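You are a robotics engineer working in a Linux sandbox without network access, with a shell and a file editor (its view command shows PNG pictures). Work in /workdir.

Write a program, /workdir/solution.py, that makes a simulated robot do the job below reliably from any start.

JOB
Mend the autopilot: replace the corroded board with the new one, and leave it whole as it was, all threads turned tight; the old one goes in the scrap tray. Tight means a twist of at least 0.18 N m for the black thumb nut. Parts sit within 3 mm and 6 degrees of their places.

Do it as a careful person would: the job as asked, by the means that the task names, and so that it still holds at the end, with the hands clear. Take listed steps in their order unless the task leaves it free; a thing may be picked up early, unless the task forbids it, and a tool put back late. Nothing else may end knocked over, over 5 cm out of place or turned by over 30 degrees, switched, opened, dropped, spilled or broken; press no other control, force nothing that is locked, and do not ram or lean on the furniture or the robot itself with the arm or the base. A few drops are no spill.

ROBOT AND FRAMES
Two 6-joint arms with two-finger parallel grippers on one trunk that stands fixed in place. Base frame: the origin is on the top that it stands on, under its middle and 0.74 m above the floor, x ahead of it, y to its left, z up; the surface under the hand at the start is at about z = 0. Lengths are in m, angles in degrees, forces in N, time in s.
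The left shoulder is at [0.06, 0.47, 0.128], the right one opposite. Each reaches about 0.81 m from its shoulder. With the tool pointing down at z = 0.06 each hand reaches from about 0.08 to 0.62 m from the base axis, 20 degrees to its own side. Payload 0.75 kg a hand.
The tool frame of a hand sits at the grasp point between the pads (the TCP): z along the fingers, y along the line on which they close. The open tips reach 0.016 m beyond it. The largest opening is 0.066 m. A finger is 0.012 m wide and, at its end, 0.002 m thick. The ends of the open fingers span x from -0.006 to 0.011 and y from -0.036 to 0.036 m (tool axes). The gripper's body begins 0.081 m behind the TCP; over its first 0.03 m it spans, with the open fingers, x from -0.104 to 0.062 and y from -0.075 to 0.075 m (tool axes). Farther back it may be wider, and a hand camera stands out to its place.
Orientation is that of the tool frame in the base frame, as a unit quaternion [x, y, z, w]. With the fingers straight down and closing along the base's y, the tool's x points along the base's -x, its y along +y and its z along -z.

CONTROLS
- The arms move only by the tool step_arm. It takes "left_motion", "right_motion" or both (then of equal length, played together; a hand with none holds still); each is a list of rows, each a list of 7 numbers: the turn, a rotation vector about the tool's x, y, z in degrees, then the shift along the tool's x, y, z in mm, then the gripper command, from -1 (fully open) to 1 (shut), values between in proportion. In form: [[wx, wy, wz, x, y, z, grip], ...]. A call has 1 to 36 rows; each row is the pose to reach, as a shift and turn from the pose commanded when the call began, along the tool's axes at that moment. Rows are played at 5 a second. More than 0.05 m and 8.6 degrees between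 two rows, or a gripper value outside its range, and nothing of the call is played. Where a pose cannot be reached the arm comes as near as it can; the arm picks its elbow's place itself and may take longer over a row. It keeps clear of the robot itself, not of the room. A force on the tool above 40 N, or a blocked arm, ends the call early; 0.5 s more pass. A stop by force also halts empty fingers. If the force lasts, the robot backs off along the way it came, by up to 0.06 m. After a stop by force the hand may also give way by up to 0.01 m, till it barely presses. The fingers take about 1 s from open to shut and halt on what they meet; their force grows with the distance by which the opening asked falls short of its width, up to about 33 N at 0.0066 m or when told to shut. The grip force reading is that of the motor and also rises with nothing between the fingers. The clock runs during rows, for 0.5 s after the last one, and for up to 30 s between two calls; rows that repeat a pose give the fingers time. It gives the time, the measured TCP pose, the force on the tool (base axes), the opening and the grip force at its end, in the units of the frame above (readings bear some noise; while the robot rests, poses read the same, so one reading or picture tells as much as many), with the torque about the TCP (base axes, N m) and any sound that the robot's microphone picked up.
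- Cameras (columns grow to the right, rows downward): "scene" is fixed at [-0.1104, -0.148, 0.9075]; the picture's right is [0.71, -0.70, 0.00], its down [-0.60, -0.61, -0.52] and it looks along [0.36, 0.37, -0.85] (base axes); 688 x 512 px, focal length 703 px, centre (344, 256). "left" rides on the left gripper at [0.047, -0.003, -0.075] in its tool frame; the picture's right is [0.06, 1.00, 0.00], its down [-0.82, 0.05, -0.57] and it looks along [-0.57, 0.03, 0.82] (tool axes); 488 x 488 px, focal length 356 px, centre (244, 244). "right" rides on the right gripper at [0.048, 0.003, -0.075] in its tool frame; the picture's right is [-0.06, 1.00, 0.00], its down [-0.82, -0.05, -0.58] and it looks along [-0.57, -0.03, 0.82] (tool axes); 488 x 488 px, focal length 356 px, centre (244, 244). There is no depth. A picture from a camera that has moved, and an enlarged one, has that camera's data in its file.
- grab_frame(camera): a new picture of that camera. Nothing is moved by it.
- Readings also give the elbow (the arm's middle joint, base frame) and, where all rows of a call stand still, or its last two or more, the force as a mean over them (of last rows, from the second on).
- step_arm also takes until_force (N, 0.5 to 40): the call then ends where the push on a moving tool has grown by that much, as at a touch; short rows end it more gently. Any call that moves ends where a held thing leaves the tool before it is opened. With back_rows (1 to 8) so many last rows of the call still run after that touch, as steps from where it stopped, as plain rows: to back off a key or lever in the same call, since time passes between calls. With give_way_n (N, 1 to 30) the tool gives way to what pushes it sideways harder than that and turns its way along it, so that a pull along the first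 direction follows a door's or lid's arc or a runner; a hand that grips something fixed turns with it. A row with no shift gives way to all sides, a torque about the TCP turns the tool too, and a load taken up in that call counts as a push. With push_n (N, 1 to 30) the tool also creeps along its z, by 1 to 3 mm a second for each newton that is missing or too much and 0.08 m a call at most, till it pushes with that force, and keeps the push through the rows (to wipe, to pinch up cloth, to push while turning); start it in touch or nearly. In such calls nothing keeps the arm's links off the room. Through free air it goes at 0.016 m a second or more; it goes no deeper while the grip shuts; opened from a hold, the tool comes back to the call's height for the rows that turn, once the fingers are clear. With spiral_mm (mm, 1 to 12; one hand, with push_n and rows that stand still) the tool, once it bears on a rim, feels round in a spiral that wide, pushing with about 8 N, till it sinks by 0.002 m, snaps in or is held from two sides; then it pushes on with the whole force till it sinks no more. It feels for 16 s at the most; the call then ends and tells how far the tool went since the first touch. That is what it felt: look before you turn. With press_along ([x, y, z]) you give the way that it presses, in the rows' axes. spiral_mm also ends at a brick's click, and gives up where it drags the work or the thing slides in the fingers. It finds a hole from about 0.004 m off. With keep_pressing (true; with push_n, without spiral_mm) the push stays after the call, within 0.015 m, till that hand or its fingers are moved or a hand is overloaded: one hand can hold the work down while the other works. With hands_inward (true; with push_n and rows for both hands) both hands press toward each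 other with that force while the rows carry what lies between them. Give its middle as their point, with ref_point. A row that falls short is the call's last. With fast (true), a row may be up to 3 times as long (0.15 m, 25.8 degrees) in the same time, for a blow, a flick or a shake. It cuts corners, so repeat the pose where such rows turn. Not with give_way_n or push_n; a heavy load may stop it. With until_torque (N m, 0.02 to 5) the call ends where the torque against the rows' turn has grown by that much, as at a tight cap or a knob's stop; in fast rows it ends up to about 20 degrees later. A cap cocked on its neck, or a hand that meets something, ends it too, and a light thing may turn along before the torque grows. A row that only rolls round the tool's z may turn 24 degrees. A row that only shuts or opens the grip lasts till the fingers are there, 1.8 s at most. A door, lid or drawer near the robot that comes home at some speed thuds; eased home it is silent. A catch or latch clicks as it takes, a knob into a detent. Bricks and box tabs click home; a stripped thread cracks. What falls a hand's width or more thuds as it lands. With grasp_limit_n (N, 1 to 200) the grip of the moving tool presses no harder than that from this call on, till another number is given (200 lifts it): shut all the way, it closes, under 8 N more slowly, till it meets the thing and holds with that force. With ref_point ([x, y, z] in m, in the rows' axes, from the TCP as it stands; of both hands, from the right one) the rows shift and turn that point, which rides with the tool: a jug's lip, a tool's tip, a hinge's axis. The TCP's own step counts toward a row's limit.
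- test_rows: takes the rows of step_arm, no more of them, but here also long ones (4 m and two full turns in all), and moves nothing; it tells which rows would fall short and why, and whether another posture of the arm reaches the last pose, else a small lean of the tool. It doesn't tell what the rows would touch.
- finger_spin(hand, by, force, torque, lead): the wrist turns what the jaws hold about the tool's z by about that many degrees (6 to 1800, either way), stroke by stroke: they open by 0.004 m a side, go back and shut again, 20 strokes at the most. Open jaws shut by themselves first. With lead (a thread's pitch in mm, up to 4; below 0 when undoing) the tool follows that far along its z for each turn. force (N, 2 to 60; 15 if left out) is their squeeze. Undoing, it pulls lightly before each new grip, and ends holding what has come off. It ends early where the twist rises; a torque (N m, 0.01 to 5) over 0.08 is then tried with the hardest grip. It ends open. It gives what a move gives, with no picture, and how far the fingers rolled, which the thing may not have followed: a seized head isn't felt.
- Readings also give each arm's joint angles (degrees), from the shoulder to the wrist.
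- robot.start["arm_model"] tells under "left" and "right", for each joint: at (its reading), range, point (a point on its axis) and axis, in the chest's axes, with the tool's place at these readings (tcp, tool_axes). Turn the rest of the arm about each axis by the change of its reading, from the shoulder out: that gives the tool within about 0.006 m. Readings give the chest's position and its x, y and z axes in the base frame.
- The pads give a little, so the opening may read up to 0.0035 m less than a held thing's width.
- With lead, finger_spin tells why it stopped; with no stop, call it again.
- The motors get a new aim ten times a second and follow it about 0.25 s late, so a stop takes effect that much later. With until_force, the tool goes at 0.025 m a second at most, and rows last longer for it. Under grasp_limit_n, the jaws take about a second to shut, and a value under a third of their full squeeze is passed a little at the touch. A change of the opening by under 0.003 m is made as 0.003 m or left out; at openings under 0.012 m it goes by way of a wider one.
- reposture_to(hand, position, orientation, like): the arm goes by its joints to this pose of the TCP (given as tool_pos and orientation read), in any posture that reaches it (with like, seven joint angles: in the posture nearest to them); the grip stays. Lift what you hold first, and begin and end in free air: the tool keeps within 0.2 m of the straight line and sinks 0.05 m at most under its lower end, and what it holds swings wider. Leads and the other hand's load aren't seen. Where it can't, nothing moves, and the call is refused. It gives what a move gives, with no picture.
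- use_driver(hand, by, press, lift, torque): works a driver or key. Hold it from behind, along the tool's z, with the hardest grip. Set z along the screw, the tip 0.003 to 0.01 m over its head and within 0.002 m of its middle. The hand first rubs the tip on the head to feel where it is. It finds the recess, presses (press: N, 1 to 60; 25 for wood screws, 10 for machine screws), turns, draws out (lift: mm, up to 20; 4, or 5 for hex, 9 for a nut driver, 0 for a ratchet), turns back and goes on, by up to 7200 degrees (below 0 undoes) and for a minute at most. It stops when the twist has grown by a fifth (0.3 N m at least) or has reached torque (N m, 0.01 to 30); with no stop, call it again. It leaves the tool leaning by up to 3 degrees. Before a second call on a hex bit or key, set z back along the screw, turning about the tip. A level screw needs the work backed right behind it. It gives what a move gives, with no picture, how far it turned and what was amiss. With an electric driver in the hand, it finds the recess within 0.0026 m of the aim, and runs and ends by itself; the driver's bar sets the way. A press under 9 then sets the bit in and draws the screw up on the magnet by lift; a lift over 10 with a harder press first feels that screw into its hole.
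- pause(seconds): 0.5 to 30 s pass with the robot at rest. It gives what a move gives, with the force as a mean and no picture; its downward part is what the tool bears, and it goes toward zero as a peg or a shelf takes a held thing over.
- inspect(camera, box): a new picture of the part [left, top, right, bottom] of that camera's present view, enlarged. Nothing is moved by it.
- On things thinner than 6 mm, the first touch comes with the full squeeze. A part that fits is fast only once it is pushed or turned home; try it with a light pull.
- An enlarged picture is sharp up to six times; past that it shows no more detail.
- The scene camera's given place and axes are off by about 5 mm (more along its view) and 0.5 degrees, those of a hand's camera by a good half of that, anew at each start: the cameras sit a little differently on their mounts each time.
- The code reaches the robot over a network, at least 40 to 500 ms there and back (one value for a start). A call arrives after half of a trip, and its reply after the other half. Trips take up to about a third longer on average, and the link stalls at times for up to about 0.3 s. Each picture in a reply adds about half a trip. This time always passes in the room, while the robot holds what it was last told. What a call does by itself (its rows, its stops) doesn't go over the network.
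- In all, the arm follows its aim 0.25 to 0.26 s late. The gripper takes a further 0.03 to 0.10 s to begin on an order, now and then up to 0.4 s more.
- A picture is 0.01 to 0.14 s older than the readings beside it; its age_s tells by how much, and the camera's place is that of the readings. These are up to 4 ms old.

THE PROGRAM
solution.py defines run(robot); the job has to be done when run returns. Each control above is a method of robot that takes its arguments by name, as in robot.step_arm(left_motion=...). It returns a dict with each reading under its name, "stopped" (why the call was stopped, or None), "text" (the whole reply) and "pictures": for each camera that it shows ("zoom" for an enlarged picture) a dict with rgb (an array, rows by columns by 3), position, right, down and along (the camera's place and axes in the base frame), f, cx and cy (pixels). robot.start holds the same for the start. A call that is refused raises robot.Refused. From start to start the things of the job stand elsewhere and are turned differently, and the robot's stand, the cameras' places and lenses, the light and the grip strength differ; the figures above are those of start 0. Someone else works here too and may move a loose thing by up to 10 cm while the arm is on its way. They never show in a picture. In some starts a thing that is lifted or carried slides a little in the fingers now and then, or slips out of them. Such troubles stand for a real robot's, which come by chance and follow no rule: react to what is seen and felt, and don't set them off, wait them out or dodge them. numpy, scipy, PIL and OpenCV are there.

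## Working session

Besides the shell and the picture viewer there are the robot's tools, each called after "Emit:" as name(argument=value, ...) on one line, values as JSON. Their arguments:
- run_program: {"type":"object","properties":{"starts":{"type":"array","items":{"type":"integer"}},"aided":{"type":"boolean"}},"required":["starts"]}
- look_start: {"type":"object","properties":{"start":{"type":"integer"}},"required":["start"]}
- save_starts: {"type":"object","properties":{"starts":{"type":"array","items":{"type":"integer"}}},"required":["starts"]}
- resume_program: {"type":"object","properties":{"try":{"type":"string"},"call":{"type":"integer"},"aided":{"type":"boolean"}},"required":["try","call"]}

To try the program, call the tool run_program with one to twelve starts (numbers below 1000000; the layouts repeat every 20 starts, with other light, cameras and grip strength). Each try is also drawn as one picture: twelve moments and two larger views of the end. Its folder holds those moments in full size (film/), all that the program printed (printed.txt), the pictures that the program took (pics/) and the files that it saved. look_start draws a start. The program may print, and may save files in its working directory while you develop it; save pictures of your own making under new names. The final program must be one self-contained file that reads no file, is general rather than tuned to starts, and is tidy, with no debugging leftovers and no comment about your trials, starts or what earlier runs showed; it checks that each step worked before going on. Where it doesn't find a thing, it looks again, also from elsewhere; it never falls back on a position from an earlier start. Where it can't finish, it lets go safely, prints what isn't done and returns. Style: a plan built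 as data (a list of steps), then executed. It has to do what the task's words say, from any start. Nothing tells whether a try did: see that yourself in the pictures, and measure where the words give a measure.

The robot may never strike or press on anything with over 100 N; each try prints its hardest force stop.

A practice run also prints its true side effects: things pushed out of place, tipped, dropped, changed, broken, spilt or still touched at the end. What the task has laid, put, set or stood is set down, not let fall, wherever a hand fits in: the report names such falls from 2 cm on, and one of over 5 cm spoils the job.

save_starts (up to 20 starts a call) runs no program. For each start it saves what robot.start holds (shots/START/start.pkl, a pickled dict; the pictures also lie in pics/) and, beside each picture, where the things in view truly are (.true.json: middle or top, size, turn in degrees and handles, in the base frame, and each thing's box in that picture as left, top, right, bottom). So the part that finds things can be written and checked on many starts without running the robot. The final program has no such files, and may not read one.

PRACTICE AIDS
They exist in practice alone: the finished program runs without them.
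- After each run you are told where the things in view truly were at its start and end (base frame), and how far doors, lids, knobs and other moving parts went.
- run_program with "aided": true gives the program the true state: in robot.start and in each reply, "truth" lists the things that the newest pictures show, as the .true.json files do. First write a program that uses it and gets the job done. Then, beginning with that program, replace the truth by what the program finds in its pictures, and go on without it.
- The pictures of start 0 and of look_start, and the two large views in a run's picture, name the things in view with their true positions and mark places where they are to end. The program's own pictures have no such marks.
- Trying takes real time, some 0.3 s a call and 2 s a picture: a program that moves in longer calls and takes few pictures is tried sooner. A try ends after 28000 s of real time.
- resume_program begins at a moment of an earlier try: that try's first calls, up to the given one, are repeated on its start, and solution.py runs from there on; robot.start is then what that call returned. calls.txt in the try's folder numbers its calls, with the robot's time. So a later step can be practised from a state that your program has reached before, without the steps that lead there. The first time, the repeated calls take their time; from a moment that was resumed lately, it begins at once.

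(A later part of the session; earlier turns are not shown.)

```bash
cd /workdir && cat src/g_bench.py
```

```text
# ---------------------------------------------------------------- the things on the bench

SHOVE = 180.0


class Grasps:
    """Ways to hold a thing: tool poses in its frame and their costs, its widths, and the opening to come with."""

    def __init__(self, width, opening, tips, yaws, leans, along=(0,), best=0.0, middle=3.7):
        yaw, lean, along = grid(yaws, leans, along).T
        axes = turn(z=yaw) @ DOWN @ turn(y=lean)
        lowest = apply(axes, [(-1.25, 0, 16), (8.7, 0, 16)])[..., 2].min(axis=-1)
        pad = apply(axes, (middle, 0, 10))
        self.poses = shift(-pad[:, 0], along - pad[:, 1], tips - lowest) @ axes
        self.costs = 0.6 * ((lean - best) / 40) ** 2 + np.abs(along) / 10
        self.widths, self.opening = [width], opening

    def add(self, other, frames):
        """Adds other grasps, once in each of the frames."""
        self.poses = np.concatenate([self.poses, *(T @ other.poses for T in frames)])
        self.costs = np.concatenate([self.costs, *[other.costs] * len(frames)])
        self.widths += other.widths


class Thing:
    """Something on the bench: it lies by itself, is on another thing, or is in a hand.

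    period is the turn after which it looks the same. seat is its place in the autopilot, and
    hovers are the heights over the seat at which the hand pauses to look; the first is clear of it.
    fast tells whether it is screwed on. rests are the ways in which it may stand on the table between two grasps.
    """

    def __init__(self, name, shape, period=360, grasps=None, seat=None, hovers=(), mass=0.0, needed=True):
        self.name, self.shape, self.period, self.grasps = name, shape, period, grasps
        self.seat, self.hovers, self.mass, self.needed = seat, hovers, mass, needed
        self.fast = self.threaded
        self.rests = self.stances = turn(z=[-120, 0, 120] if self.threaded else [-45, 0, 45, 90])
        self.put(None)

    def put(self, local, on=None, spread=3.0):
        """Notes its pose, in the frame of what it is on, and by how many mm that may be off."""
        self.local, self.on, self.spread = local, on, spread
        self.lost = self.slipped = False

    def lose(self, T, slipped=False):
        """Notes that it has to be looked for, starting from T."""
        slipped = slipped or self.tumbled
        self.put(flatten(T), spread=15.0)
        self.lost, self.slipped = True, slipped

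    def backed_off(self, tool, distance):
        """The tool drawn back from it: upward, or along the fingers if it has tumbled."""
        return tool @ shift(z=-distance) if self.tumbled else shift(z=distance) @ tool

    @property
    def tumbled(self):
        return self.on is None and self.local is not None and not near(self.local, flatten(self.local), 1, 1)

    @property
    def threaded(self):
        return self.period < 90

    @property
    def root(self):
        return self.on or self

    @property
    def pose(self):
        if self.on is None:
            return self.local
        return None if self.on.pose is None else self.on.pose @ self.local


def make_things():
    leans = np.arange(-40, 41, 10)
    cover = Grasps(13.5, 40, 92, (90, 270), leans)
    walls = shift([0, 0, 45.5, -45.5], [92.5, -92.5, 0, 0]) @ turn(z=[0, 0, 90, 90]) @ DOWN
    cover.add(Grasps(3, 40, -18, (0, 180), (-45, -22, 0, 22, 45)), walls)
    bar = Grasps(16, 36, 2.5, (90, 270), leans, along=(0, -55, 55))
    nut = Grasps(26.5, 42, 3.5, range(0, 360, 30), (0, -20, 20, -40, 40), middle=0)
    board = Grasps(12, 36, 51, (0, 180), np.arange(-60, 61, 7.5), best=-12)
    things = [Thing("autopilot", autopilot_shape()), Thing("leaflet", leaflet_shape(), needed=False),
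              Thing("tray", tray_shape(), 90), Thing("stand", stand_shape(), 180),
              Thing("cover", cover_shape(), 180, cover, shift(z=16), (112,), 0.27),
              Thing("bar", bar_shape(), 180, bar, shift(z=86.7), (55, 31))]
    for name, y in zip(("left nut", "right nut"), STUDS):
        things.append(Thing(name, nut_shape(), 10, nut, shift(0, y, 104), (42, 21)))
    for name, y in zip(("new board", "old board", "second board", "third board"), (SLOTS[0], *SLOTS)):
        things.append(Thing(name, board_shape(), 180, board, shift(0, y, 20), (80, 22)))
    things = {thing.name: thing for thing in things}
    on_end = turn(z=np.arange(0, 360, 45))[:, None] @ shift(z=94) @ turn(x=[90, -90]) @ shift(z=-44)
    things["cover"].rests = np.concatenate([things["cover"].stances, *on_end])
    return things


class Bench:
    """What is known of where the things are, and how pictures keep that up to date."""

    def __init__(self):
        self.things = make_things()
        self.autopilot = self["autopilot"]
        for thing in self.things.values():
            if thing.seat is not None:
                thing.put(thing.seat, self.autopilot)
        self["new board"].put(ON_STAND, self["stand"])

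    def __getitem__(self, name):
        return self.things[name]

    def placed(self):
        return [thing for thing in self.things.values() if thing.pose is not None]

    def loose(self):
        return [thing for thing in self.placed() if thing.on is None and thing is not self.autopilot]

    def whole(self, root):
        """The shape of a thing with all that is on it."""
        shape = Shape().join(root.shape, np.eye(4))
        shape.probes = root.shape.probes
        for other in self.things.values():
            if other.on is root:
                shape.join(other.shape, other.local)
        return shape

    def scene(self, root):
        """The other things, which may hide it."""
        return [(thing.shape, thing.pose) for thing in self.placed() if thing.root is not root and not thing.lost]

    def boxes(self, without=None):
        return TABLE_AND_ROBOT + [(thing.pose @ middle, half) for thing in self.placed() if thing is not without
                                  for middle, half in thing.shape.boxes]

    def take_bearings(self, view, arm):
        """Corrects the arm's true pose by the autopilot, if enough of that is in view."""
        T, shape, scene = self.autopilot.pose, self.whole(self.autopilot), self.scene(self.autopilot)
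        if view.contour(shape, T, scene)[2].sum() < 50:
            return False
        fit = locate(view, shape, T, arm.blur(T), scene)
        if fit.support < 0.45 or fit.count < 50:
            return False
        arm.correct(view, fit, T, np.zeros((6, 6)))
        return True

    def _fit_part(self, view, thing, T, spread):
        scene = [(other.shape, other.pose) for other in self.placed() if other is not thing and not other.lost]
        return locate(view, thing.shape, T, doubt(spread, 3.0), scene)

    def check_seat(self, view, thing):
        """Sees that a part sits in its place in the autopilot."""
        fit = self._fit_part(view, thing, thing.pose, 3.0)
        if fit.quality < 0.3:
            raise Mishap(f"the {thing.name} isn't seen in its place")
        if fit.quality > 0.5 and not near(fit.pose, thing.pose, 6, 6):
            thing.put(inv(self.autopilot.pose) @ fit.pose, self.autopilot)
            raise Mishap(f"the {thing.name} doesn't sit right")

    def fallen_back(self, view, thing):
        """Looks in its seat, or on its stand, for a part that has slipped out of the fingers."""
        homes = [(thing.seat, self.autopilot)]
        if thing is self["new board"]:
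            homes.append((ON_STAND, self["stand"]))
        for local, on in homes:
            for T in shift(z=[4, 22]) @ on.pose @ local:
                if view.sees(apply(T, thing.shape.frame)).mean() > 0.7:
                    fit = self._fit_part(view, thing, T, (3, 3, 6))
                    if fit.quality > 0.55 and fit.count > 20 and near(fit.pose, T, 15, 15):
                        thing.put(inv(on.pose) @ fit.pose, on)
                        return True
        return False

    def find_fallen(self, view, cover, patches, rng):
        """Adds a view to those of the fallen cover. It counts as found once they show which way up and round it is."""
        view.mask([(TRUNK, np.eye(4)), *((thing.shape, thing.pose) for thing in self.loose() if thing is not cover)])
        patch = Patch(view, "blue", rng)
        if patch.area < 2500:
            return False
        patches.append(patch)
        views = [patch.view for patch in sorted(patches, key=lambda patch: -patch.area)[:4]]
        (middle, half), scene = cover.shape.boxes[0], [(TRUNK, np.eye(4)), *self.scene(cover)]
        T = anneal(patches, half, rng) @ inv(middle)
        cover.lose(T @ middle, slipped=True)
        for reaches in ((12, 7, 4, 2.5), (7, 4, 2.5)):
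            starts = (T @ middle @ turn(z=[[0], [180]]) @ turn(y=[0, 90, 180, 270]) @ inv(middle)).reshape(-1, 4, 4)
            fits = [[refine(view, cover.shape, start, start, doubt(6, 6, start[:3, :3] @ middle[:3, 3]), scene, reaches)
                     for view in views] for start in starts]
            surplus = np.array([sum(fit.surplus for fit in row) for row in fits])
            fit = max(fits[surplus.argmax()], key=lambda fit: fit.surplus)
            T = fit.pose
        second, best = np.sort(surplus)[-2:]
        if len(views) < 2 or fit.quality < 0.65 or best < max(second + 40, 150):
            return False
        cover.put(flatten(T) if near(T, flatten(T), 8, 5) else T, spread=4.0)
        return True

    def _candidates(self, view, thing, reach):
        """Upright poses that the colours in view suggest, within reach of where the thing last was."""
        places = grid(np.arange(-40, 760, 7), np.arange(-580, 581, 7), [0])
        if thing.pose is not None:
            places = places[norm(places[:, :2] - thing.pose[:2, 3], axis=1) < reach]
        yaws = np.arange(-50, 51, 5.0) if thing.period == 360 else np.arange(0, thing.period, 10.0)
        found = scan(view, thing.shape, turn(z=yaws), places[view.sees(places, border=-80)])
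        others = [other.pose for other in self.placed() if other.root is not thing and not other.lost]
        return [T for T in found if not any(near(T, other, 22) for other in others)]

    def find(self, view, arm, thing, reach=SHOVE):
        """Looks for a thing that lies by itself. Both its edges and its colours have to bear it out."""
        shape, scene, best, merit = self.whole(thing), self.scene(thing), None, 0.55
        view.mask(scene)
        starts = [] if thing.tumbled else [(T, 6.0, 0.0) for T in self._candidates(view, thing, reach)]
        if thing.pose is not None:
            elsewhere = [start for start in starts if not near(start[0], thing.pose, thing.spread + 3, 8)]
            starts = [(thing.pose, thing.spread, 0.05), *elsewhere]
        for T, spread, bonus in starts:
            blur = arm.blur(T) if arm else doubt(5, 0.4, view.pose[:3, 3] - T[:3, 3])
            own = doubt(spread, 3.0) if thing.tumbled else sliding(spread, min(spread, 4))
            fit = locate(view, shape, T, own + blur, scene)
            agreement = view.agreement(shape, fit.pose)
            worth = fit.quality + 0.2 * agreement + bonus
            if fit.count > 10 and (agreement > 0.2 or fit.quality > 0.7) and worth > merit:
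                best, merit = fit, worth
                if bonus and fit.quality > 0.65:
                    break
        if best:
            self._accept(view, arm, thing, best)
        return bool(best)

    def _accept(self, view, arm, thing, fit):
        if thing.tumbled:
            return thing.put(fit.pose)
        if arm and fit.quality > 0.5:
            arm.correct(view, fit, flatten(fit.pose), sliding(50, 30))
        way = fit.pose[:3, 3] - view.pose[:3, 3]
        T = flatten(pose(-way * fit.pose[2, 3] / min(way[2], -100)) @ fit.pose)
        turns = np.round(yaw_of((np.eye(4) if thing.pose is None else thing.pose) @ inv(T)) / thing.period)
        thing.put(nudge(T, np.r_[0, 0, 0, 0, 0, turns * thing.period]), spread=2.0 if arm else 10.0)

    def refresh(self, view):
        """Follows up the things that the scene camera no longer shows in their places."""
        for thing in self.loose():
            view.mask(self.scene(thing))
            if view.agreement(thing.shape, thing.pose) < -0.2:
                before, spread = thing.pose, thing.spread
                if self.find(view, None, thing) and near(before, thing.pose, 20, 15):
                    thing.put(before, spread=spread)
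```

```bash
cd /workdir && sed -n 1,270p src/h_job.py
```

```text
# ---------------------------------------------------------------- the job

TRIES = 8
FULL_ROLL = 160.0
TIGHT = 0.28
TABLE_HOVER = 45.0


class Places:
    """Poses at which a thing may be set down, in the frame of what it goes on, and their costs."""

    def __init__(self, on, poses, costs=0.0):
        self.on, self.poses = on, poses.reshape(-1, 4, 4)
        self.costs = np.broadcast_to(costs, poses.shape[:-2]).ravel()

    @property
    def frame(self):
        return self.on.pose if self.on else np.eye(4)


def lettering(view, T):
    """The white print on the handle of a board at T, seen from straight above."""
    points = grid(np.arange(-22, 22.1, 0.4), np.arange(-5.2, 5.3, 0.4), [66])
    pixels = view.project(apply(T, points)).astype(np.float32).reshape(-1, 27, 2)
    return cv2.remap(view.tone.min(axis=2), pixels[..., 0], pixels[..., 1], cv2.INTER_LINEAR)


class Job:
    def __init__(self, robot):
        self.robot, self.bench = robot, Bench()
        self.autopilot = self.bench.autopilot
        self.arms = [Arm(robot, "left"), Arm(robot, "right")]
        self.first_view = View(robot.start["pictures"]["scene"])
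        self.print_on_old, self.searches = None, 0

    # ---- getting about

    def other(self, arm):
        return self.arms[arm is self.arms[0]]

    def obstacles(self, arm):
        other = self.other(arm)
        centres, radii = other.body(other.pose, other.q, other.opening)
        hand = box((centres - radii[:, None])[:-3].min(axis=0), (centres + radii[:, None])[:-3].max(axis=0))
        return self.bench.boxes() + [hand]

    def park(self, arm):
        """Takes the hand high up to its own side, looking toward the middle."""
        side = np.sign(arm.chain.shoulder[1])
        goal = shift(270, 410 * side, 290) @ turn(z=-90 * side) @ DOWN
        if not near(arm.pose, goal, 40, 20):
            arm.travel(goal, self.obstacles(arm))

    def go(self, arm, goal):
        self.park(self.other(arm))
        if not near(arm.pose, goal, 6, 3):
            arm.travel(goal, self.obstacles(arm))

    def rise(self, arm, height):
        arm.glide(arm.chain.within_reach(shift(z=height) @ arm.pose, 590))

    # ---- looking

    def overview(self):
        return View(self.robot.grab_frame(camera="scene")["pictures"]["scene"], self.first_view.white)

    def lookouts(self, thing):
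        """Arms and poses from which to look, and how far from the thing's last place: near it first, then all over."""
        close = [] if thing.pose is None else [thing.pose[:2, 3]] * 3
        wide = [*grid([150, 420], [-130, 130]), *grid([300], [-400, 400]), *grid([520], [-330, 330])]
        for k, aim in enumerate(close + wide):
            arm = min(self.arms, key=lambda arm: norm(arm.chain.shoulder[:2] - aim))
            x, y = aim - arm.chain.shoulder[:2]
            heading = np.degrees(np.arctan2(y, x)) + ((0, 65, -65)[(k + self.searches) % 3] if k < len(close) else 0)
            goal = arm.chain.within_reach(shift(*aim) @ turn(z=heading) @ shift(x=-70, z=290) @ DOWN)
            q = arm.joints_for(goal)
            if np.isfinite(arm.chain.strain(q)) and arm.room(goal, q, self.bench.boxes(), WIDE_OPEN) > 0.5:
                yield arm, goal, SHOVE if k < len(close) else np.inf

    def views(self, thing):
        """Pictures in which to look for a thing: from the hands' cameras and at last from the scene camera."""
        lookouts = list(self.lookouts(thing))
        self.searches += 1
        for arm, goal, reach in lookouts:
            self.go(arm, goal)
            if not arm.load:
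                arm.fingers_to(WIDE_OPEN)
            view = arm.look()
            if self.autopilot.pose is not None and thing is not self.autopilot:
                self.bench.take_bearings(view, arm)
            yield view, arm, reach
        self.withdraw()
        yield self.overview(), None, np.inf

    def seek(self, thing):
        if thing.slipped and thing is self.bench["cover"]:
            return self.seek_fallen(thing)
        return any(thing.slipped and self.bench.fallen_back(view, thing) or self.bench.find(view, arm, thing, reach)
                   for view, arm, reach in self.views(thing))

    def seek_fallen(self, cover):
        """The cover may have landed any way up. Closes in on it wherever some of it shows."""
        patches, rng = [], np.random.default_rng(0)
        for _ in range(4):
            aim = cover.pose
            for view, _, _ in self.views(cover):
                if self.bench.fallen_back(view, cover) or self.bench.find_fallen(view, cover, patches, rng):
                    return True
                if not near(aim, cover.pose, 60):
                    break
        return False

    def sight(self, arm, root):
        """Learns from a picture how the hand stands to a thing."""
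        view, before = arm.look(), root.pose
        if root is self.autopilot:
            if not self.bench.take_bearings(view, arm) and not arm.load:
                self.withdraw()
                self.bench.take_bearings(arm.look(), arm)
                raise Mishap("the autopilot can't be made out")
        elif not self.bench.find(view, arm, root) or not near(before, root.pose, 35, 20):
            root.lose(before)
            raise Mishap(f"the {root.name} isn't where it was")
        return view

    # ---- choosing arm, grasp and place

    def hovers(self, thing, on):
        return thing.hovers if on is self.autopilot else (TABLE_HOVER,)

    def effort(self, arm, thing, tools, on):
        """The cost of holding the thing with the tool at these poses, and of lifting it from there."""
        poses = shift(z=[[5], [self.hovers(thing, on)[0]]]) @ tools
        q = arm.joints_for(poses, 1)
        cost = arm.chain.strain(q).sum(axis=0)
        ok = np.isfinite(cost)
        room = arm.room(poses[:, ok], q[:, ok], self.bench.boxes(thing), thing.grasps.opening)
        cost[ok] += np.where(room < 0.25, np.inf, 4 * np.maximum(1 - room, 0) ** 2).sum(axis=0)
        if on is self.autopilot:
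            cost += np.sum((self.autopilot.pose - tools)[..., :2, 3] * tools[..., :2, 0], axis=-1) / 100
            cost[thing.threaded & (tools[..., 2, 2] > -0.99)] = np.inf
        return cost

    def place_costs(self, arm, thing, grasp, places):
        return self.effort(arm, thing, places.frame @ places.poses @ grasp, places.on) + places.costs

    def choose(self, thing, places):
        """The arm and the grasp with which the thing is best taken to one of the places, if there are any."""
        grasps, choices = thing.grasps, []
        for arm in self.arms:
            costs = grasps.costs + self.effort(arm, thing, thing.pose @ grasps.poses, thing.on)
            for k in np.argsort(costs)[:np.isfinite(costs).sum()]:
                if costs[k] < min((choice[0] for choice in choices), default=np.inf):
                    choices.append((costs[k] + self.place_costs(arm, thing, grasps.poses[k], places).min(), arm, k))
        cost, arm, k = min(choices, key=lambda choice: choice[0], default=(np.inf, None, 0))
        return (arm, grasps.poses[k]) if np.isfinite(cost) else None

    def spots(self, thing, any_rest=False):
        """Free places on the table, the nearer to the autopilot the better."""
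        rests = thing.rests if any_rest else thing.stances
        poses = pose(grid(np.arange(100, 481, 30), np.arange(-450, 451, 30), [0]))[:, None] @ rests
        free = distances(apply(poses, thing.shape.frame), self.bench.boxes(thing)[1:]).min(axis=-1)
        wanted = 100 if thing.shape.frame[:, 2].max() > 80 else 70
        away = norm(gap(self.autopilot.pose, poses)[..., :2], axis=-1)
        costs = 8 * np.maximum(1 - free / wanted, 0) ** 2 + away / 400
        keep = (free > 25) & (costs < costs.min() + (3.0 if any_rest else 1.5))
        return Places(None, poses[keep], (costs + norm(rotvec(rests), axis=-1) / 450)[keep])

    def stopovers(self, thing, places):
        """Free places on the table from which the thing can be taken on to one of the places."""
        spots = self.spots(thing, any_rest=True)
        onward = np.full(len(spots.poses), np.inf)
        for arm in self.arms:
            for grasp, cost in zip(thing.grasps.poses, thing.grasps.costs):
                cost += self.place_costs(arm, thing, grasp, places).min()
                if np.isfinite(cost):
                    onward = np.minimum(onward, cost + self.effort(arm, thing, spots.poses @ grasp, None))
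        best = np.argsort(spots.costs + onward)
        best = np.r_[best[:150], best[150:np.isfinite(onward).sum():7]]
        return Places(None, spots.poses[best], (spots.costs + onward)[best])

    def seats(self, thing):
        return Places(self.autopilot, thing.seat @ turn(z=np.arange(0, 360, 30) if thing.threaded else 0))

    def in_tray(self):
        x, y, yaw = grid([-18, 0, 18], [-18, 0, 18], np.arange(0, 360, 15)).T
        return Places(self.bench["tray"], shift(x, y, TRAY_FLOOR) @ turn(z=yaw), np.hypot(x, y) / 40)

    # ---- taking and setting down

    def survey_for(self, thing, places):
        """Brings the hand that is to move the thing to where it sees all of it."""
        choice = self.choose(thing, places) or self.choose(thing, self.stopovers(thing, places))
        if not choice:
            raise Mishap(f"neither arm has the room and the reach to move the {thing.name}")
        arm, grasp = choice
        self.go(arm, arm.chain.within_reach(thing.pose @ grasp @ shift(z=-90)))
        arm.fingers_to(WIDE_OPEN)
        return arm, grasp, self.sight(arm, thing.root)

    def approach(self, thing, places):
        """Brings the fingers, by sight, to just over the thing."""
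        arm, grasp, _ = self.survey_for(thing, places)
        arm.fingers_to(thing.grasps.opening)
        arm.glide(thing.backed_off(thing.pose @ grasp, 27))
        self.sight(arm, thing.root)
        return arm, grasp

    def descend(self, arm, thing, grasp):
        goal = thing.pose @ grasp
        if not near(arm.pose, thing.backed_off(goal, 27), 6, 4):
            arm.glide(thing.backed_off(goal, 27), pace=8)
        arm.glide(goal, pace=8)
        arm.settle(goal, within=1.2)

    def grip(self, arm, thing):
        arm.fingers_to(0)
        if all(abs(arm.opening - width) > 3.5 for width in thing.grasps.widths):
            raise Mishap(f"the fingers missed the {thing.name}")

    def lift(self, arm, thing, grasp):
        """Takes the gripped thing up; the pads have lined it up with the hand but for sliding and swinging."""
        off = inv(arm.pose) @ thing.pose @ grasp
        arm.carry(thing, shift(off[0, 3], 0, off[2, 3]) @ turn(y=rotvec(off)[1]) @ inv(grasp))
        hovers = thing.hovers if thing.tumbled else self.hovers(thing, thing.on)
        goal = shift(z=hovers[0]) @ thing.pose @ inv(arm.hold)
        thing.put(None)
        arm.glide(goal, pace=9)

    def holder(self, thing):
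        return next((arm for arm in self.arms if arm.load is thing), None)

    def take(self, thing, places):
        """Takes the thing in a grasp that suits one of the places; if need be, it is set down in between."""
        for _ in range(3):
            arm = self.holder(thing)
            if not arm:
                arm, grasp = self.approach(thing, places)
                self.descend(arm, thing, grasp)
                self.grip(arm, thing)
                self.lift(arm, thing, grasp)
            if np.isfinite(self.place_costs(arm, thing, inv(arm.hold), places).min()):
                return arm
            self.set_down(arm, self.stopovers(thing, places))
        raise Mishap(f"no grasp of the {thing.name} suits its place")

    def bring(self, arm, places):
        """Carries the load to just over the best of the places, by sight. Returns that place."""
        costs = self.place_costs(arm, arm.load, inv(arm.hold), places)
        if np.isinf(costs.min()):
            raise Mishap(f"the {arm.load.name} can't be brought to its place in this grasp")
        local = places.poses[costs.argmin()]
        for k, height in enumerate(self.hovers(arm.load, places.on)):
            goal = shift(z=height) @ places.frame @ local @ inv(arm.hold)
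            arm.glide(goal, pace=9) if k else self.go(arm, goal)
            self.sight(arm, places.on or self.autopilot)
        return local

    def seat(self, arm, T, height, allowed=2.5):
        """Lowers the load from that height to T; where it sits up, tries a little to each side."""
        for k, aside in enumerate(((0, 0), (0, 0), (-1.3, 0), (1.3, 0), (0, -1.2), (0, 1.2), (-2.6, 0), (2.6, 0))):
            offset = pose(turn(z=yaw_of(arm.pose @ DOWN))[:3, :2] @ aside)
            if k:
                arm.glide(shift(z=height + 8) @ offset @ T @ inv(arm.hold), pace=9)
                self.bench.take_bearings(arm.look(), arm)
            goal = offset @ T @ inv(arm.hold)
            arm.settle(shift(z=height) @ goal, within=max(allowed - 4, 0.6))
            if arm.lower(goal) < allowed:
```

```bash
cd /workdir && sed -n 271,520p src/h_job.py
```

```text
                return
        raise Mishap(f"the {arm.load.name} won't go down into its place")

    def let_go(self, arm, local, on):
        thing = arm.load
        arm.press(0)
        arm.carry(None)
        thing.put(local, on)
        self.draw_back(arm, thing)

    def draw_back(self, arm, thing):
        """Opens the hand, lifts it off the thing and sees that this has stayed in its place."""
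        arm.fingers_to(thing.grasps.opening)
        arm.glide(arm.chain.within_reach(thing.backed_off(arm.pose, 60), 590))
        arm.fingers_to(WIDE_OPEN)
        view = self.sight(arm, thing.root)
        if thing.on is self.autopilot:
            self.bench.check_seat(view, thing)

    def set_down(self, arm, places):
        local = self.bring(arm, places)
        allowed = 2.5 if places.on is self.autopilot else 8.0
        self.seat(arm, places.frame @ local, self.hovers(arm.load, places.on)[-1], allowed)
        self.let_go(arm, local, places.on)

    # ---- threads

    def regrip(self, arm, nut, roll, place):
        """Lets go of the nut, rolls back, draws the tool toward the place and grips again."""
        arm.fingers_to(38)
        arm.roll_to(roll, np.clip(0.6 * (place - arm.pose[:3, 3]), -2, 2) + 0.15 * UP * np.sign(roll))
        self.grip(arm, nut)

    def comes_off(self, arm):
        """Whether the gripped nut follows a light pull."""
        start = arm.pose
        arm.glide(shift(z=7) @ start, free=False)
        if arm.pose[2, 3] > start[2, 3] + 3:
            return True
        arm.press(0)
        return False

    def come_down_rolled(self, arm, nut, grasp, roll):
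        """Grips the nut on its stud with the last joint at that angle. Returns the grasp."""
        arm.roll_to(roll)
        grasp = grasp @ turn(z=yaw_of(inv(nut.pose @ grasp) @ arm.pose))
        self.descend(arm, nut, grasp)
        arm.press(0)
        self.grip(arm, nut)
        return grasp

    def tighten(self, arm, nut):
        """Turns the nut down in strokes till the twist rises, then on in small steps till it is tight."""
        idle = [0.1]
        for _ in range(16):
            nut.put(shift(z=max(nut.local[2, 3] - nut.seat[2, 3] - 0.9, 0)) @ nut.seat, self.autopilot)
            self.regrip(arm, nut, -FULL_ROLL, apply(nut.pose, nut.grasps.poses[0, :3, 3]))
            if not arm.roll_to(FULL_ROLL, -0.9 * UP, until_torque=0.1) and arm.twist < np.median(idle) + 0.1:
                idle.append(arm.twist)
                continue
            self.regrip(arm, nut, -FULL_ROLL, apply(nut.pose, nut.grasps.poses[0, :3, 3]))
            twists = []
            while len(twists) < 2 or (twists[-1] > 0.1 and len(twists) < 14):
                arm.roll_to(arm.roll + 8)
                twists.append(arm.twist - np.median(idle))
                if len(twists) > 1 and min(twists[-2:]) > TIGHT - 0.03 or twists[-1] > TIGHT + 0.08:
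                    return
        raise Mishap(f"the {nut.name} doesn't get tight")

    # ---- the steps of the plan

    def survey(self, *things):
        for thing in things:
            self.bench.find(self.first_view, None, thing)
        self.withdraw()
        view = self.overview()
        for thing in things:
            if not self.bench.find(view, None, thing) and thing.pose is None and not self.seek(thing) and thing.needed:
                raise Stuck(f"the {thing.name} is nowhere to be seen")
        for arm in self.arms:
            self.withdraw()
            self.bench.take_bearings(arm.look(), arm)

    def unscrew(self, nut):
        if not nut.fast:
            return
        arm, grasp = self.approach(nut, self.spots(nut))
        self.come_down_rolled(arm, nut, grasp, FULL_ROLL)
        for _ in range(16):
            arm.roll_to(-FULL_ROLL, 0.9 * UP)
            nut.put(shift(z=min(nut.local[2, 3] - nut.seat[2, 3] + 0.9, 6)) @ nut.seat, self.autopilot)
            hold = inv(arm.pose) @ nut.pose
            if nut.local[2, 3] > nut.seat[2, 3] + 5 and self.comes_off(arm):
                break
            self.regrip(arm, nut, FULL_ROLL, apply(nut.pose, grasp[:3, 3]))
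        else:
            raise Mishap(f"the {nut.name} doesn't come off")
        nut.put(inv(self.autopilot.pose) @ arm.pose @ hold, self.autopilot)
        nut.fast = False
        self.lift(arm, nut, grasp @ turn(z=yaw_of(inv(nut.pose @ grasp) @ arm.pose)))

    def lay_aside(self, thing):
        if thing.on is self.autopilot or thing.tumbled or self.holder(thing):
            self.set_down(self.take(thing, self.spots(thing)), self.spots(thing))

    def pick_out(self, old, *others):
        """The board to be replaced is the one of the new board's colour."""
        _, _, view = self.survey_for(old, self.spots(old))
        handle = grid(range(-30, 31, 3), [-4, 0, 4], [66])
        green = [view.evidence("green", apply(board.pose, handle)).mean() for board in (old, *others)]
        if max(green) < 0.25:
            raise Mishap("no board matches the new one")
        if np.argmax(green):
            found = others[np.argmax(green) - 1]
            old.seat, found.seat = found.seat, old.seat
            for board in (old, found):
                board.put(board.seat, self.autopilot)
        self.bench["new board"].seat = old.seat
        self.print_on_old = lettering(view, old.pose)

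    def scrap(self, board, tray):
        if board.on is not tray:
            self.set_down(self.take(board, self.in_tray()), self.in_tray())

    def tell_ends(self, board):
        """The board is keyed: its lettering has to read the same way as the old one's did."""
        _, _, view = self.survey_for(board, self.seats(board))
        pattern = self.print_on_old[8:-8, 3:-3]
        prints = [lettering(view, board.pose @ turn(z=yaw)) for yaw in (0, 180)]
        match = [cv2.matchTemplate(seen, pattern, cv2.TM_CCOEFF_NORMED).max() for seen in prints]
        if match[1] > match[0]:
            board.root.put(board.root.pose @ turn(z=180))

    def plug_in(self, board):
        arm = self.take(board, self.seats(board))
        local = self.bring(arm, self.seats(board))
        self.seat(arm, self.autopilot.pose @ local, 14, allowed=4.0)
        for newtons in (14, 20, 26, 31, 35):
            arm.press(newtons)
            if "snap" in arm.heard or "click" in arm.heard:
                return self.let_go(arm, local, self.autopilot)
        raise Mishap(f"the {board.name} doesn't snap in")

    def put_back(self, thing):
        self.set_down(self.take(thing, self.seats(thing)), self.seats(thing))

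    def screw_on(self, nut):
        if nut.fast:
            arm, grasp = self.approach(nut, self.seats(nut))
            self.come_down_rolled(arm, nut, grasp, -FULL_ROLL)
        else:
            arm = self.take(nut, self.seats(nut))
            self.bring(arm, self.seats(nut))
            arm.roll_to(-FULL_ROLL)
            T = self.autopilot.pose @ shift(z=6) @ nut.seat
            self.seat(arm, T @ turn(z=yaw_of(inv(T) @ arm.pose @ arm.hold)), nut.hovers[-1] - 6, allowed=4.5)
            arm.press(5)
            arm.roll_to(FULL_ROLL, until_torque=0.15)
            if self.comes_off(arm):
                raise Mishap(f"the {nut.name} hasn't caught its thread")
            arm.carry(None)
            nut.put(shift(z=5) @ nut.seat, self.autopilot)
            nut.fast = True
        self.tighten(arm, nut)
        nut.put(nut.seat, self.autopilot)
        self.draw_back(arm, nut)

    def withdraw(self):
        for arm in self.arms:
            self.park(arm)

    # ---- when something goes wrong

    def put_away(self, arm):
        """Sets the load down where it is safe: the new board on its stand, else on the table."""
        thing, places = arm.load, Places(self.bench["stand"], ON_STAND @ turn(z=[0]))
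        if thing is not self.bench["new board"] or np.isinf(self.place_costs(arm, thing, inv(arm.hold), places).min()):
            places = self.spots(thing, any_rest=True)
        self.set_down(arm, places)

    def recover(self, empty):
        """Brings the hands into free air, finds what has gone astray, and empties the hands if asked to."""
        for arm in self.arms:
            if arm.load:
                self.rise(arm, max(arm.load.seat[2, 3] + arm.load.hovers[0] - (arm.pose @ arm.hold)[2, 3], 0))
            elif arm.pose[2, 3] < 180:
                arm.press(0)
                arm.fingers_to(max(arm.opening, 40))
                self.rise(arm, 60)
        for thing in self.bench.loose():
            if thing.lost and not self.seek(thing):
                raise Stuck(f"the {thing.name} is nowhere to be seen")
        for arm in self.arms:
            if arm.load and empty:
                self.put_away(arm)

    def perform(self, action, names):
        for attempt in range(TRIES):
            try:
                if attempt:
                    self.recover(empty=attempt % 2 == 0)
                elif not any(arm.load for arm in self.arms) and self.bench.loose():
                    self.bench.refresh(self.overview())
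                return action(self, *(self.bench[name] for name in names))
            except Mishap as mishap:
                print(f"  {mishap}")
        raise Stuck(f"{TRIES} tries have failed")

    def give_up(self):
        for action in (lambda: self.recover(empty=True), self.withdraw):
            try:
                action()
            except (Mishap, Stuck) as trouble:
                print(f"  {trouble}")


PLAN = [
    ("find the things", Job.survey, ["autopilot", "leaflet", "tray", "stand"]),
    ("undo the left nut", Job.unscrew, ["left nut"]),
    ("lay the left nut aside", Job.lay_aside, ["left nut"]),
    ("undo the right nut", Job.unscrew, ["right nut"]),
    ("lay the right nut aside", Job.lay_aside, ["right nut"]),
    ("lift off the cover", Job.lay_aside, ["cover"]),
    ("lift off the bar", Job.lay_aside, ["bar"]),
    ("pick out the corroded board", Job.pick_out, ["old board", "second board", "third board"]),
    ("put the corroded board in the tray", Job.scrap, ["old board", "tray"]),
    ("see which way round the new board stands", Job.tell_ends, ["new board"]),
    ("plug in the new board", Job.plug_in, ["new board"]),
    ("put the bar back", Job.put_back, ["bar"]),
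    ("put the cover back", Job.put_back, ["cover"]),
    ("screw the right nut on tight", Job.screw_on, ["right nut"]),
    ("screw the left nut on tight", Job.screw_on, ["left nut"]),
    ("take the hands clear", Job.withdraw, []),
]


def run(robot):
    job = Job(robot)
    for number, (words, action, names) in enumerate(PLAN):
        print(words)
        try:
            job.perform(action, names)
        except Stuck as trouble:
            job.give_up()
            print(f"Stopped: {trouble}. Not done: " + "; ".join(step[0] for step in PLAN[number:]))
            return
    print("The autopilot is mended.")
```

```bash
cd /workdir && ls runs | tail -30 && for s in 206 207 209 211 202; do echo "=== $s"; grep -n "STEP 5" -A60 runs/036_start$s/trace.txt | grep -v "bearings\|hold " | cut -c1-210 | head -42; done
```

```text
034_start148
034_start149
034_start150
034_start151
034_start152
034_start153
035_start154
035_start155
035_start156
035_start157
035_start158
035_start159
035_start160
035_start161
035_start162
035_start163
035_start164
035_start165
036_start200
036_start201
036_start202
036_start203
036_start204
036_start205
036_start206
036_start207
036_start208
036_start209
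036_start210
036_start211
=== 206
54:[102] STEP 5 lift off the cover t 275.4 wall 291
55-[103]   choose cover left lean 20 yaw -90
58-[113]   lift cover miss [-0.6  0.9 -1.5 -0.   0.3 -0.2] op 13.6
59-[114]   set down cover left 125
60-[117] FORCED drop cover row 8 at [413.7 124.3 233.9] ('autopilot cover', [0.456, 0.073, 0.047], -108.0, 90)
61-[118] PRINT   the cover slipped out of the fingers
63-[121]   fallen back cover False 
64-[121]   fallen False [20592] [448.   69.6   0. ] up [0. 0. 1.] 
66-[123]   fallen back cover False 
67-[123]   fallen True [20592, 26868] [404.2  84.3  45.6] up [ 0.9 -0.3 -0. ] err [ 0.9 -1.1 -1.6] yaw -0 tilt 90
68-[123]   choose cover NONE
69-[123]   choose cover left lean -45 yaw 162 [-4.5 92.5  0.5] [ 0.7 -0.2 -0.7]
70-[126]   find cover left True 0.92,0.70/166 agr 0.86 [400.9  83.4  47.4] -19 moved [-3.3 -0.9 -0.4] err [-2.6 -2.4  0.5] yaw -1 tilt 90
71-[129]   find cover left True 0.83,0.68/114 agr 1.00 [400.4  84.1  47.4] -20 moved [-0.5  0.7 -0.3] err [-3.2 -2.   0.2] yaw -2 tilt 90
72-[131]   lift cover miss [ 2.2 -0.3  1.3 -0.3 -0.4  0.1] op 2.8
73-[132]   set down cover left 290
76-[135]   brought to [491.1 331.1  94. ] up [-0.7 -0.7  0. ] tool z [-0. -1.  0.] q [ -8.3  21.9  98.4  84.1  97.5 -28.9]
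77-[138]   lower from [-0.3 -0.9 43.8  0.1  0.4 -0.3] to [-0.1  0.4 -4.3 -0.5 -0.2 -0.1] push 6.5
78-[143]   find cover left True 0.92,0.80/133 agr 0.56 [492.6 346.4  89.7] -40 moved [ 1.5 15.3  6.1] err [-1.9  7.  -4.8] yaw -9 tilt 90
79-[143]   choose cover left lean 30 yaw -130 [  0.    1.8 110.2] [ 0.5  0.7 -0.5]
80-[143] PRINT   the left arm finds no clear way
81-[143]   choose cover left lean 30 yaw -130 [  0.    1.8 110.2] [ 0.5  0.7 -0.5]
82-[143] PRINT   the left arm finds no clear way
83-[143]   choose cover left lean 30 yaw -130 [  0.    1.8 110.2] [ 0.5  0.7 -0.5]
84-[143] PRINT   the left arm finds no clear way
85-[143]   choose cover left lean 30 yaw -130 [  0.    1.8 110.2] [ 0.5  0.7 -0.5]
86-[143] PRINT   the left arm finds no clear way
87-[143]   choose cover left lean 30 yaw -130 [  0.    1.8 110.2] [ 0.5  0.7 -0.5]
88-[143] PRINT   the left arm finds no clear way
89-[143]   choose cover left lean 30 yaw -130 [  0.    1.8 110.2] [ 0.5  0.7 -0.5]
90-[143] PRINT   the left arm finds no clear way
91-[143]   choose cover left lean 30 yaw -130 [  0.    1.8 110.2] [ 0.5  0.7 -0.5]
92-[143] PRINT   the left arm finds no clear way
93-[144] PRINT STOPPED 8 tries have failed
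=== 207
55:[102] STEP 5 lift off the cover t 247.5 wall 273
56-[103]   choose cover left lean 30 yaw -90
59-[114]   lift cover miss [ 0.2 -0.1  1.  -0.3  0.2  0.3] op 13.7
60-[115]   set down cover left 83
61-[118] FORCED drop cover row 4 at [168.7  59.7 296.5] ('autopilot cover', [-0.086, 0.142, 0.051], -142.0, 152)
62-[119] PRINT   the cover slipped out of the fingers
64-[122]   fallen back cover False 0.34,0.29/70 0.34,0.31/72
65-[122]   fallen False [] [169.   58.1   0. ] up [0. 0. 1.] 
67-[124]   fallen back cover False 
68-[124]   fallen False [] [169.   58.1   0. ] up [0. 0. 1.] 
70-[126]   fallen back cover False 
71-[126]   fallen False [] [169.   58.1   0. ] up [0. 0. 1.] 
73-[129]   fallen back cover False 0.40,0.21/100 0.42,0.37/158
74-[129]   fallen False [] [169.   58.1   0. ] up [0. 0. 1.] 
76-[132]   fallen back cover False 0.33,0.30/85 0.33,0.30/90
77-[132]   fallen False [8416] [-76.6 171.5   0. ] up [0. 0. 1.] 
79-[134]   fallen back cover False 0.41,0.27/95 0.41,0.26/95
80-[134]   fallen True [8416, 21904] [-93.2 179.1  98.7] up [ 0.3 -0.4 -0.9] err [-0.7  0.2 -0.2] yaw -1 tilt 152
81-[134]   choose cover NONE
82-[134]   choose cover left lean -22 yaw -148 [-45.5   0.3  -0.1] [-0.  -0.6 -0.8]
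83-[136]   find cover left True 0.99,0.90/151 agr 1.00 [-89.9 181.4  98.5] -52 moved [3.3 2.3 0.1] err [ 2.7  2.5 -0.3] yaw -0 tilt 152
84-[139]   find cover left True 0.98,0.74/149 agr 1.00 [-89.9 181.5  98.5] -52 moved [0. 0. 0.] err [ 2.8  2.5 -0.4] yaw 0 tilt 152
85-[141]   lift cover miss [ 0.6 -0.2 -1.2  0.   0.   0.1] op 2.7
86-[142]   set down cover left 240
89-[145]   brought to [400. 406.  94.] up [0. 1. 0.] tool z [ 0.   0.9 -0.4] q [ 35.4  29.1  90.2 -52.8 105.8 -49. ]
90-[146]   lower from [-0.7 -0.5 40.5  0.4 -1.1 -0.3] to [-0.6  0.5 -1.7  0.3  0.1 -0.1] push 4.5
91-[151]   find cover left True 0.93,0.88/125 agr 1.00 [399.6 406.5  93.9] -180 moved [-0.4  0.5 -0.2] err [-2.9  1.3 -0.1] yaw -4 tilt 90
92-[151]   choose cover left lean 20 yaw 90 [ -0.   -0.1 110. ] [-0.  -0.9 -0.3]
93-[151] PRINT   the left arm finds no clear way
94-[153]   choose cover left lean 20 yaw 90 [ -0.   -0.1 110. ] [-0.  -0.9 -0.3]
95-[153] PRINT   the left arm finds no clear way
96-[155]   choose cover left lean 20 yaw 90 [ -0.   -0.1 110. ] [-0.  -0.9 -0.3]
97-[155] PRINT   the left arm finds no clear way
98-[155]   choose cover left lean 20 yaw 90 [ -0.   -0.1 110. ] [-0.  -0.9 -0.3]
99-[155] PRINT   the left arm finds no clear way
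100-[155]   choose cover left lean 20 yaw 90 [ -0.   -0.1 110. ] [-0.  -0.9 -0.3]
101-[155] PRINT   the left arm finds no clear way
102-[155]   choose cover left lean 20 yaw 90 [ -0.   -0.1 110. ] [-0.  -0.9 -0.3]
103-[155] PRINT   the left arm finds no clear way
104-[155]   choose cover left lean 20 yaw 90 [ -0.   -0.1 110. ] [-0.  -0.9 -0.3]
105-[155] PRINT   the left arm finds no clear way
106-[156] PRINT STOPPED 8 tries have failed
=== 209
54:[102] STEP 5 lift off the cover t 245.0 wall 268
55-[103]   choose cover right lean 20 yaw 91
58-[110]   lift cover miss [-0.8  0.4 -1.9 -0.1  0.   0.3] op 13.5
59-[111]   set down cover right 26
60-[114] FORCED drop cover row 6 at [313.7 -54.1 341.5] ('autopilot cover', [0.037, -0.096, 0.051], -151.0, 152)
61-[115] PRINT   the cover slipped out of the fingers
63-[118]   fallen back cover False 0.34,0.31/77 0.39,0.37/97
64-[118]   fallen False [] [313.3 -54.2   0. ] up [0. 0. 1.] 
66-[120]   fallen back cover False 0.39,0.36/101 0.37,0.35/93
67-[120]   fallen False [] [313.3 -54.2   0. ] up [0. 0. 1.] 
69-[122]   fallen back cover False 0.50,0.24/190 0.36,0.21/157
70-[122]   fallen False [5808] [352.6   4.4   0. ] up [0. 0. 1.] 
72-[125]   fallen back cover False 0.48,0.24/198 0.46,0.22/214
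73-[125]   fallen False [5808] [352.6   4.4   0. ] up [0. 0. 1.] 
75-[127]   fallen back cover False 0.37,0.34/100 0.33,0.31/91
76-[127]   fallen False [5808, 8704] [176.   15.1   0. ] up [0. 0. 1.] 
78-[129]   fallen back cover False 
79-[129]   fallen False [5808, 8704, 12476] [172.1  -7.7   0. ] up [0. 0. 1.] 
81-[131]   fallen back cover False 
82-[131]   fallen False [5808, 8704, 12476, 5952] [ 34.1 -94.8   0. ] up [0. 0. 1.] 
84-[134]   fallen back cover False 
85-[134]   fallen True [5808, 8704, 12476, 5952, 32936] [ 28.5 -77.4  97.5] up [ 0.2 -0.4 -0.9] err [ 0.8 -2.6 -1.2] yaw 1 tilt 152
86-[134]   choose cover NONE
87-[134]   choose cover left lean 22 yaw -60 [-7.2 92.5  2.7] [ 0.1 -0.1 -1. ]
88-[137]   find cover left True 0.94,0.87/73 agr 0.87 [ 28.6 -76.7  98.6] -60 moved [0.1 0.8 0. ] err [ 0.9 -1.8 -0.2] yaw 1 tilt 152
89-[140]   find cover left True 0.95,0.91/93 agr 0.82 [ 28.9 -76.4  98.4] -60 moved [ 0.3  0.3 -0.1] err [ 1.1 -1.4 -0.4] yaw 1 tilt 152
90-[142]   lift cover miss [-1.2  0.6 -1.1  0.6  0.5 -0.1] op 2.7
91-[143]   set down cover left 220
92-[143] PRINT   the left arm finds no clear way
93-[144]   set down cover left 787
94-[144] PRINT   the left arm finds no clear way
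95-[145]   set down cover left 220
96-[145] PRINT   the left arm finds no clear way
97-[146]   set down cover left 787
98-[146] PRINT   the left arm finds no clear way
99-[147]   set down cover left 220
100-[147] PRINT   the left arm finds no clear way
101-[148]   set down cover left 787
102-[148] PRINT   the left arm finds no clear way
103-[149]   set down cover left 220
104-[149] PRINT   the left arm finds no clear way
105-[150]   set down cover left 787
=== 211
55:[100] STEP 5 lift off the cover t 242.1 wall 258
56-[101]   choose cover right lean 0 yaw 90
59-[110]   lift cover miss [-0.6  0.5 -0.6 -0.3 -0.2  0.2] op 13.7
60-[111]   set down cover right 125
61-[114] FORCED drop cover row 6 at [ 337.4 -126.1  284.3] ('autopilot cover', [0.237, -0.232, 0.049], -29.0, 93)
62-[115] PRINT   the cover slipped out of the fingers
64-[118]   fallen back cover False 
65-[118]   fallen False [18788] [ 232.5 -224.8    0. ] up [0. 0. 1.] 
67-[120]   fallen back cover False 0.41,0.33/53 0.41,0.36/60
68-[120]   fallen True [18788, 27628] [ 265.5 -173.8   50.9] up [-0.5 -0.9 -0. ] err [ 0.5 -0.8 -0.5] yaw -1 tilt 93
69-[120]   choose cover NONE
70-[120]   choose cover right lean 45 yaw -119 [-9.7 92.5  5.8] [-0.3 -0.6 -0.7]
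71-[120] PRINT   the right arm finds no clear way
72-[120]   choose cover NONE
73-[120]   choose cover right lean 45 yaw -119 [-9.7 92.5  5.8] [-0.3 -0.6 -0.7]
74-[120] PRINT   the right arm finds no clear way
75-[120]   choose cover NONE
76-[120]   choose cover right lean 45 yaw -119 [-9.7 92.5  5.8] [-0.3 -0.6 -0.7]
77-[120] PRINT   the right arm finds no clear way
78-[120]   choose cover NONE
79-[120]   choose cover right lean 45 yaw -119 [-9.7 92.5  5.8] [-0.3 -0.6 -0.7]
80-[120] PRINT   the right arm finds no clear way
81-[120]   choose cover NONE
82-[120]   choose cover right lean 45 yaw -119 [-9.7 92.5  5.8] [-0.3 -0.6 -0.7]
83-[120] PRINT   the right arm finds no clear way
84-[120]   choose cover NONE
85-[120]   choose cover right lean 45 yaw -119 [-9.7 92.5  5.8] [-0.3 -0.6 -0.7]
86-[120] PRINT   the right arm finds no clear way
87-[120]   choose cover NONE
88-[120]   choose cover right lean 45 yaw -119 [-9.7 92.5  5.8] [-0.3 -0.6 -0.7]
89-[120] PRINT   the right arm finds no clear way
90-[121] PRINT STOPPED 8 tries have failed
=== 202
54:[102] STEP 5 lift off the cover t 248.5 wall 273
55-[103]   choose cover left lean 20 yaw -90
58-[111]   lift cover miss [-0.8  0.1 -1.1  0.1 -0.1  0.1] op 13.6
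59-[112]   set down cover left 61
60-[115] FORCED drop cover row 8 at [252.9  48.  258.8] ('autopilot cover', [0.046, 0.043, 0.051], -53.0, 98)
61-[116] PRINT   the cover slipped out of the fingers
63-[119]   fallen back cover False 0.26,0.26/74 0.42,0.35/129
64-[119]   fallen False [11312] [70.9 61.2  0. ] up [0. 0. 1.] 
66-[121]   fallen back cover False 0.28,0.21/62 0.39,0.23/103
67-[121]   fallen True [11312, 30936] [ 7.7 14.7 59.4] up [ 0.8  0.6 -0.1] err [-0.8 -0.3  1.2] yaw -1 tilt 98
68-[121]   choose cover NONE
69-[121]   choose cover NONE
70-[121] PRINT   neither arm has the room and the reach to move the cover
71-[121]   choose cover NONE
72-[121]   choose cover NONE
73-[121] PRINT   neither arm has the room and the reach to move the cover
74-[121]   choose cover NONE
75-[121]   choose cover NONE
76-[121] PRINT   neither arm has the room and the reach to move the cover
77-[121]   choose cover NONE
78-[121]   choose cover NONE
79-[121] PRINT   neither arm has the room and the reach to move the cover
80-[121]   choose cover NONE
81-[121]   choose cover NONE
82-[121] PRINT   neither arm has the room and the reach to move the cover
83-[121]   choose cover NONE
84-[121]   choose cover NONE
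85-[121] PRINT   neither arm has the room and the reach to move the cover
86-[121]   choose cover NONE
87-[121]   choose cover NONE
88-[121] PRINT   neither arm has the room and the reach to move the cover
89-[122] PRINT STOPPED 8 tries have failed
```

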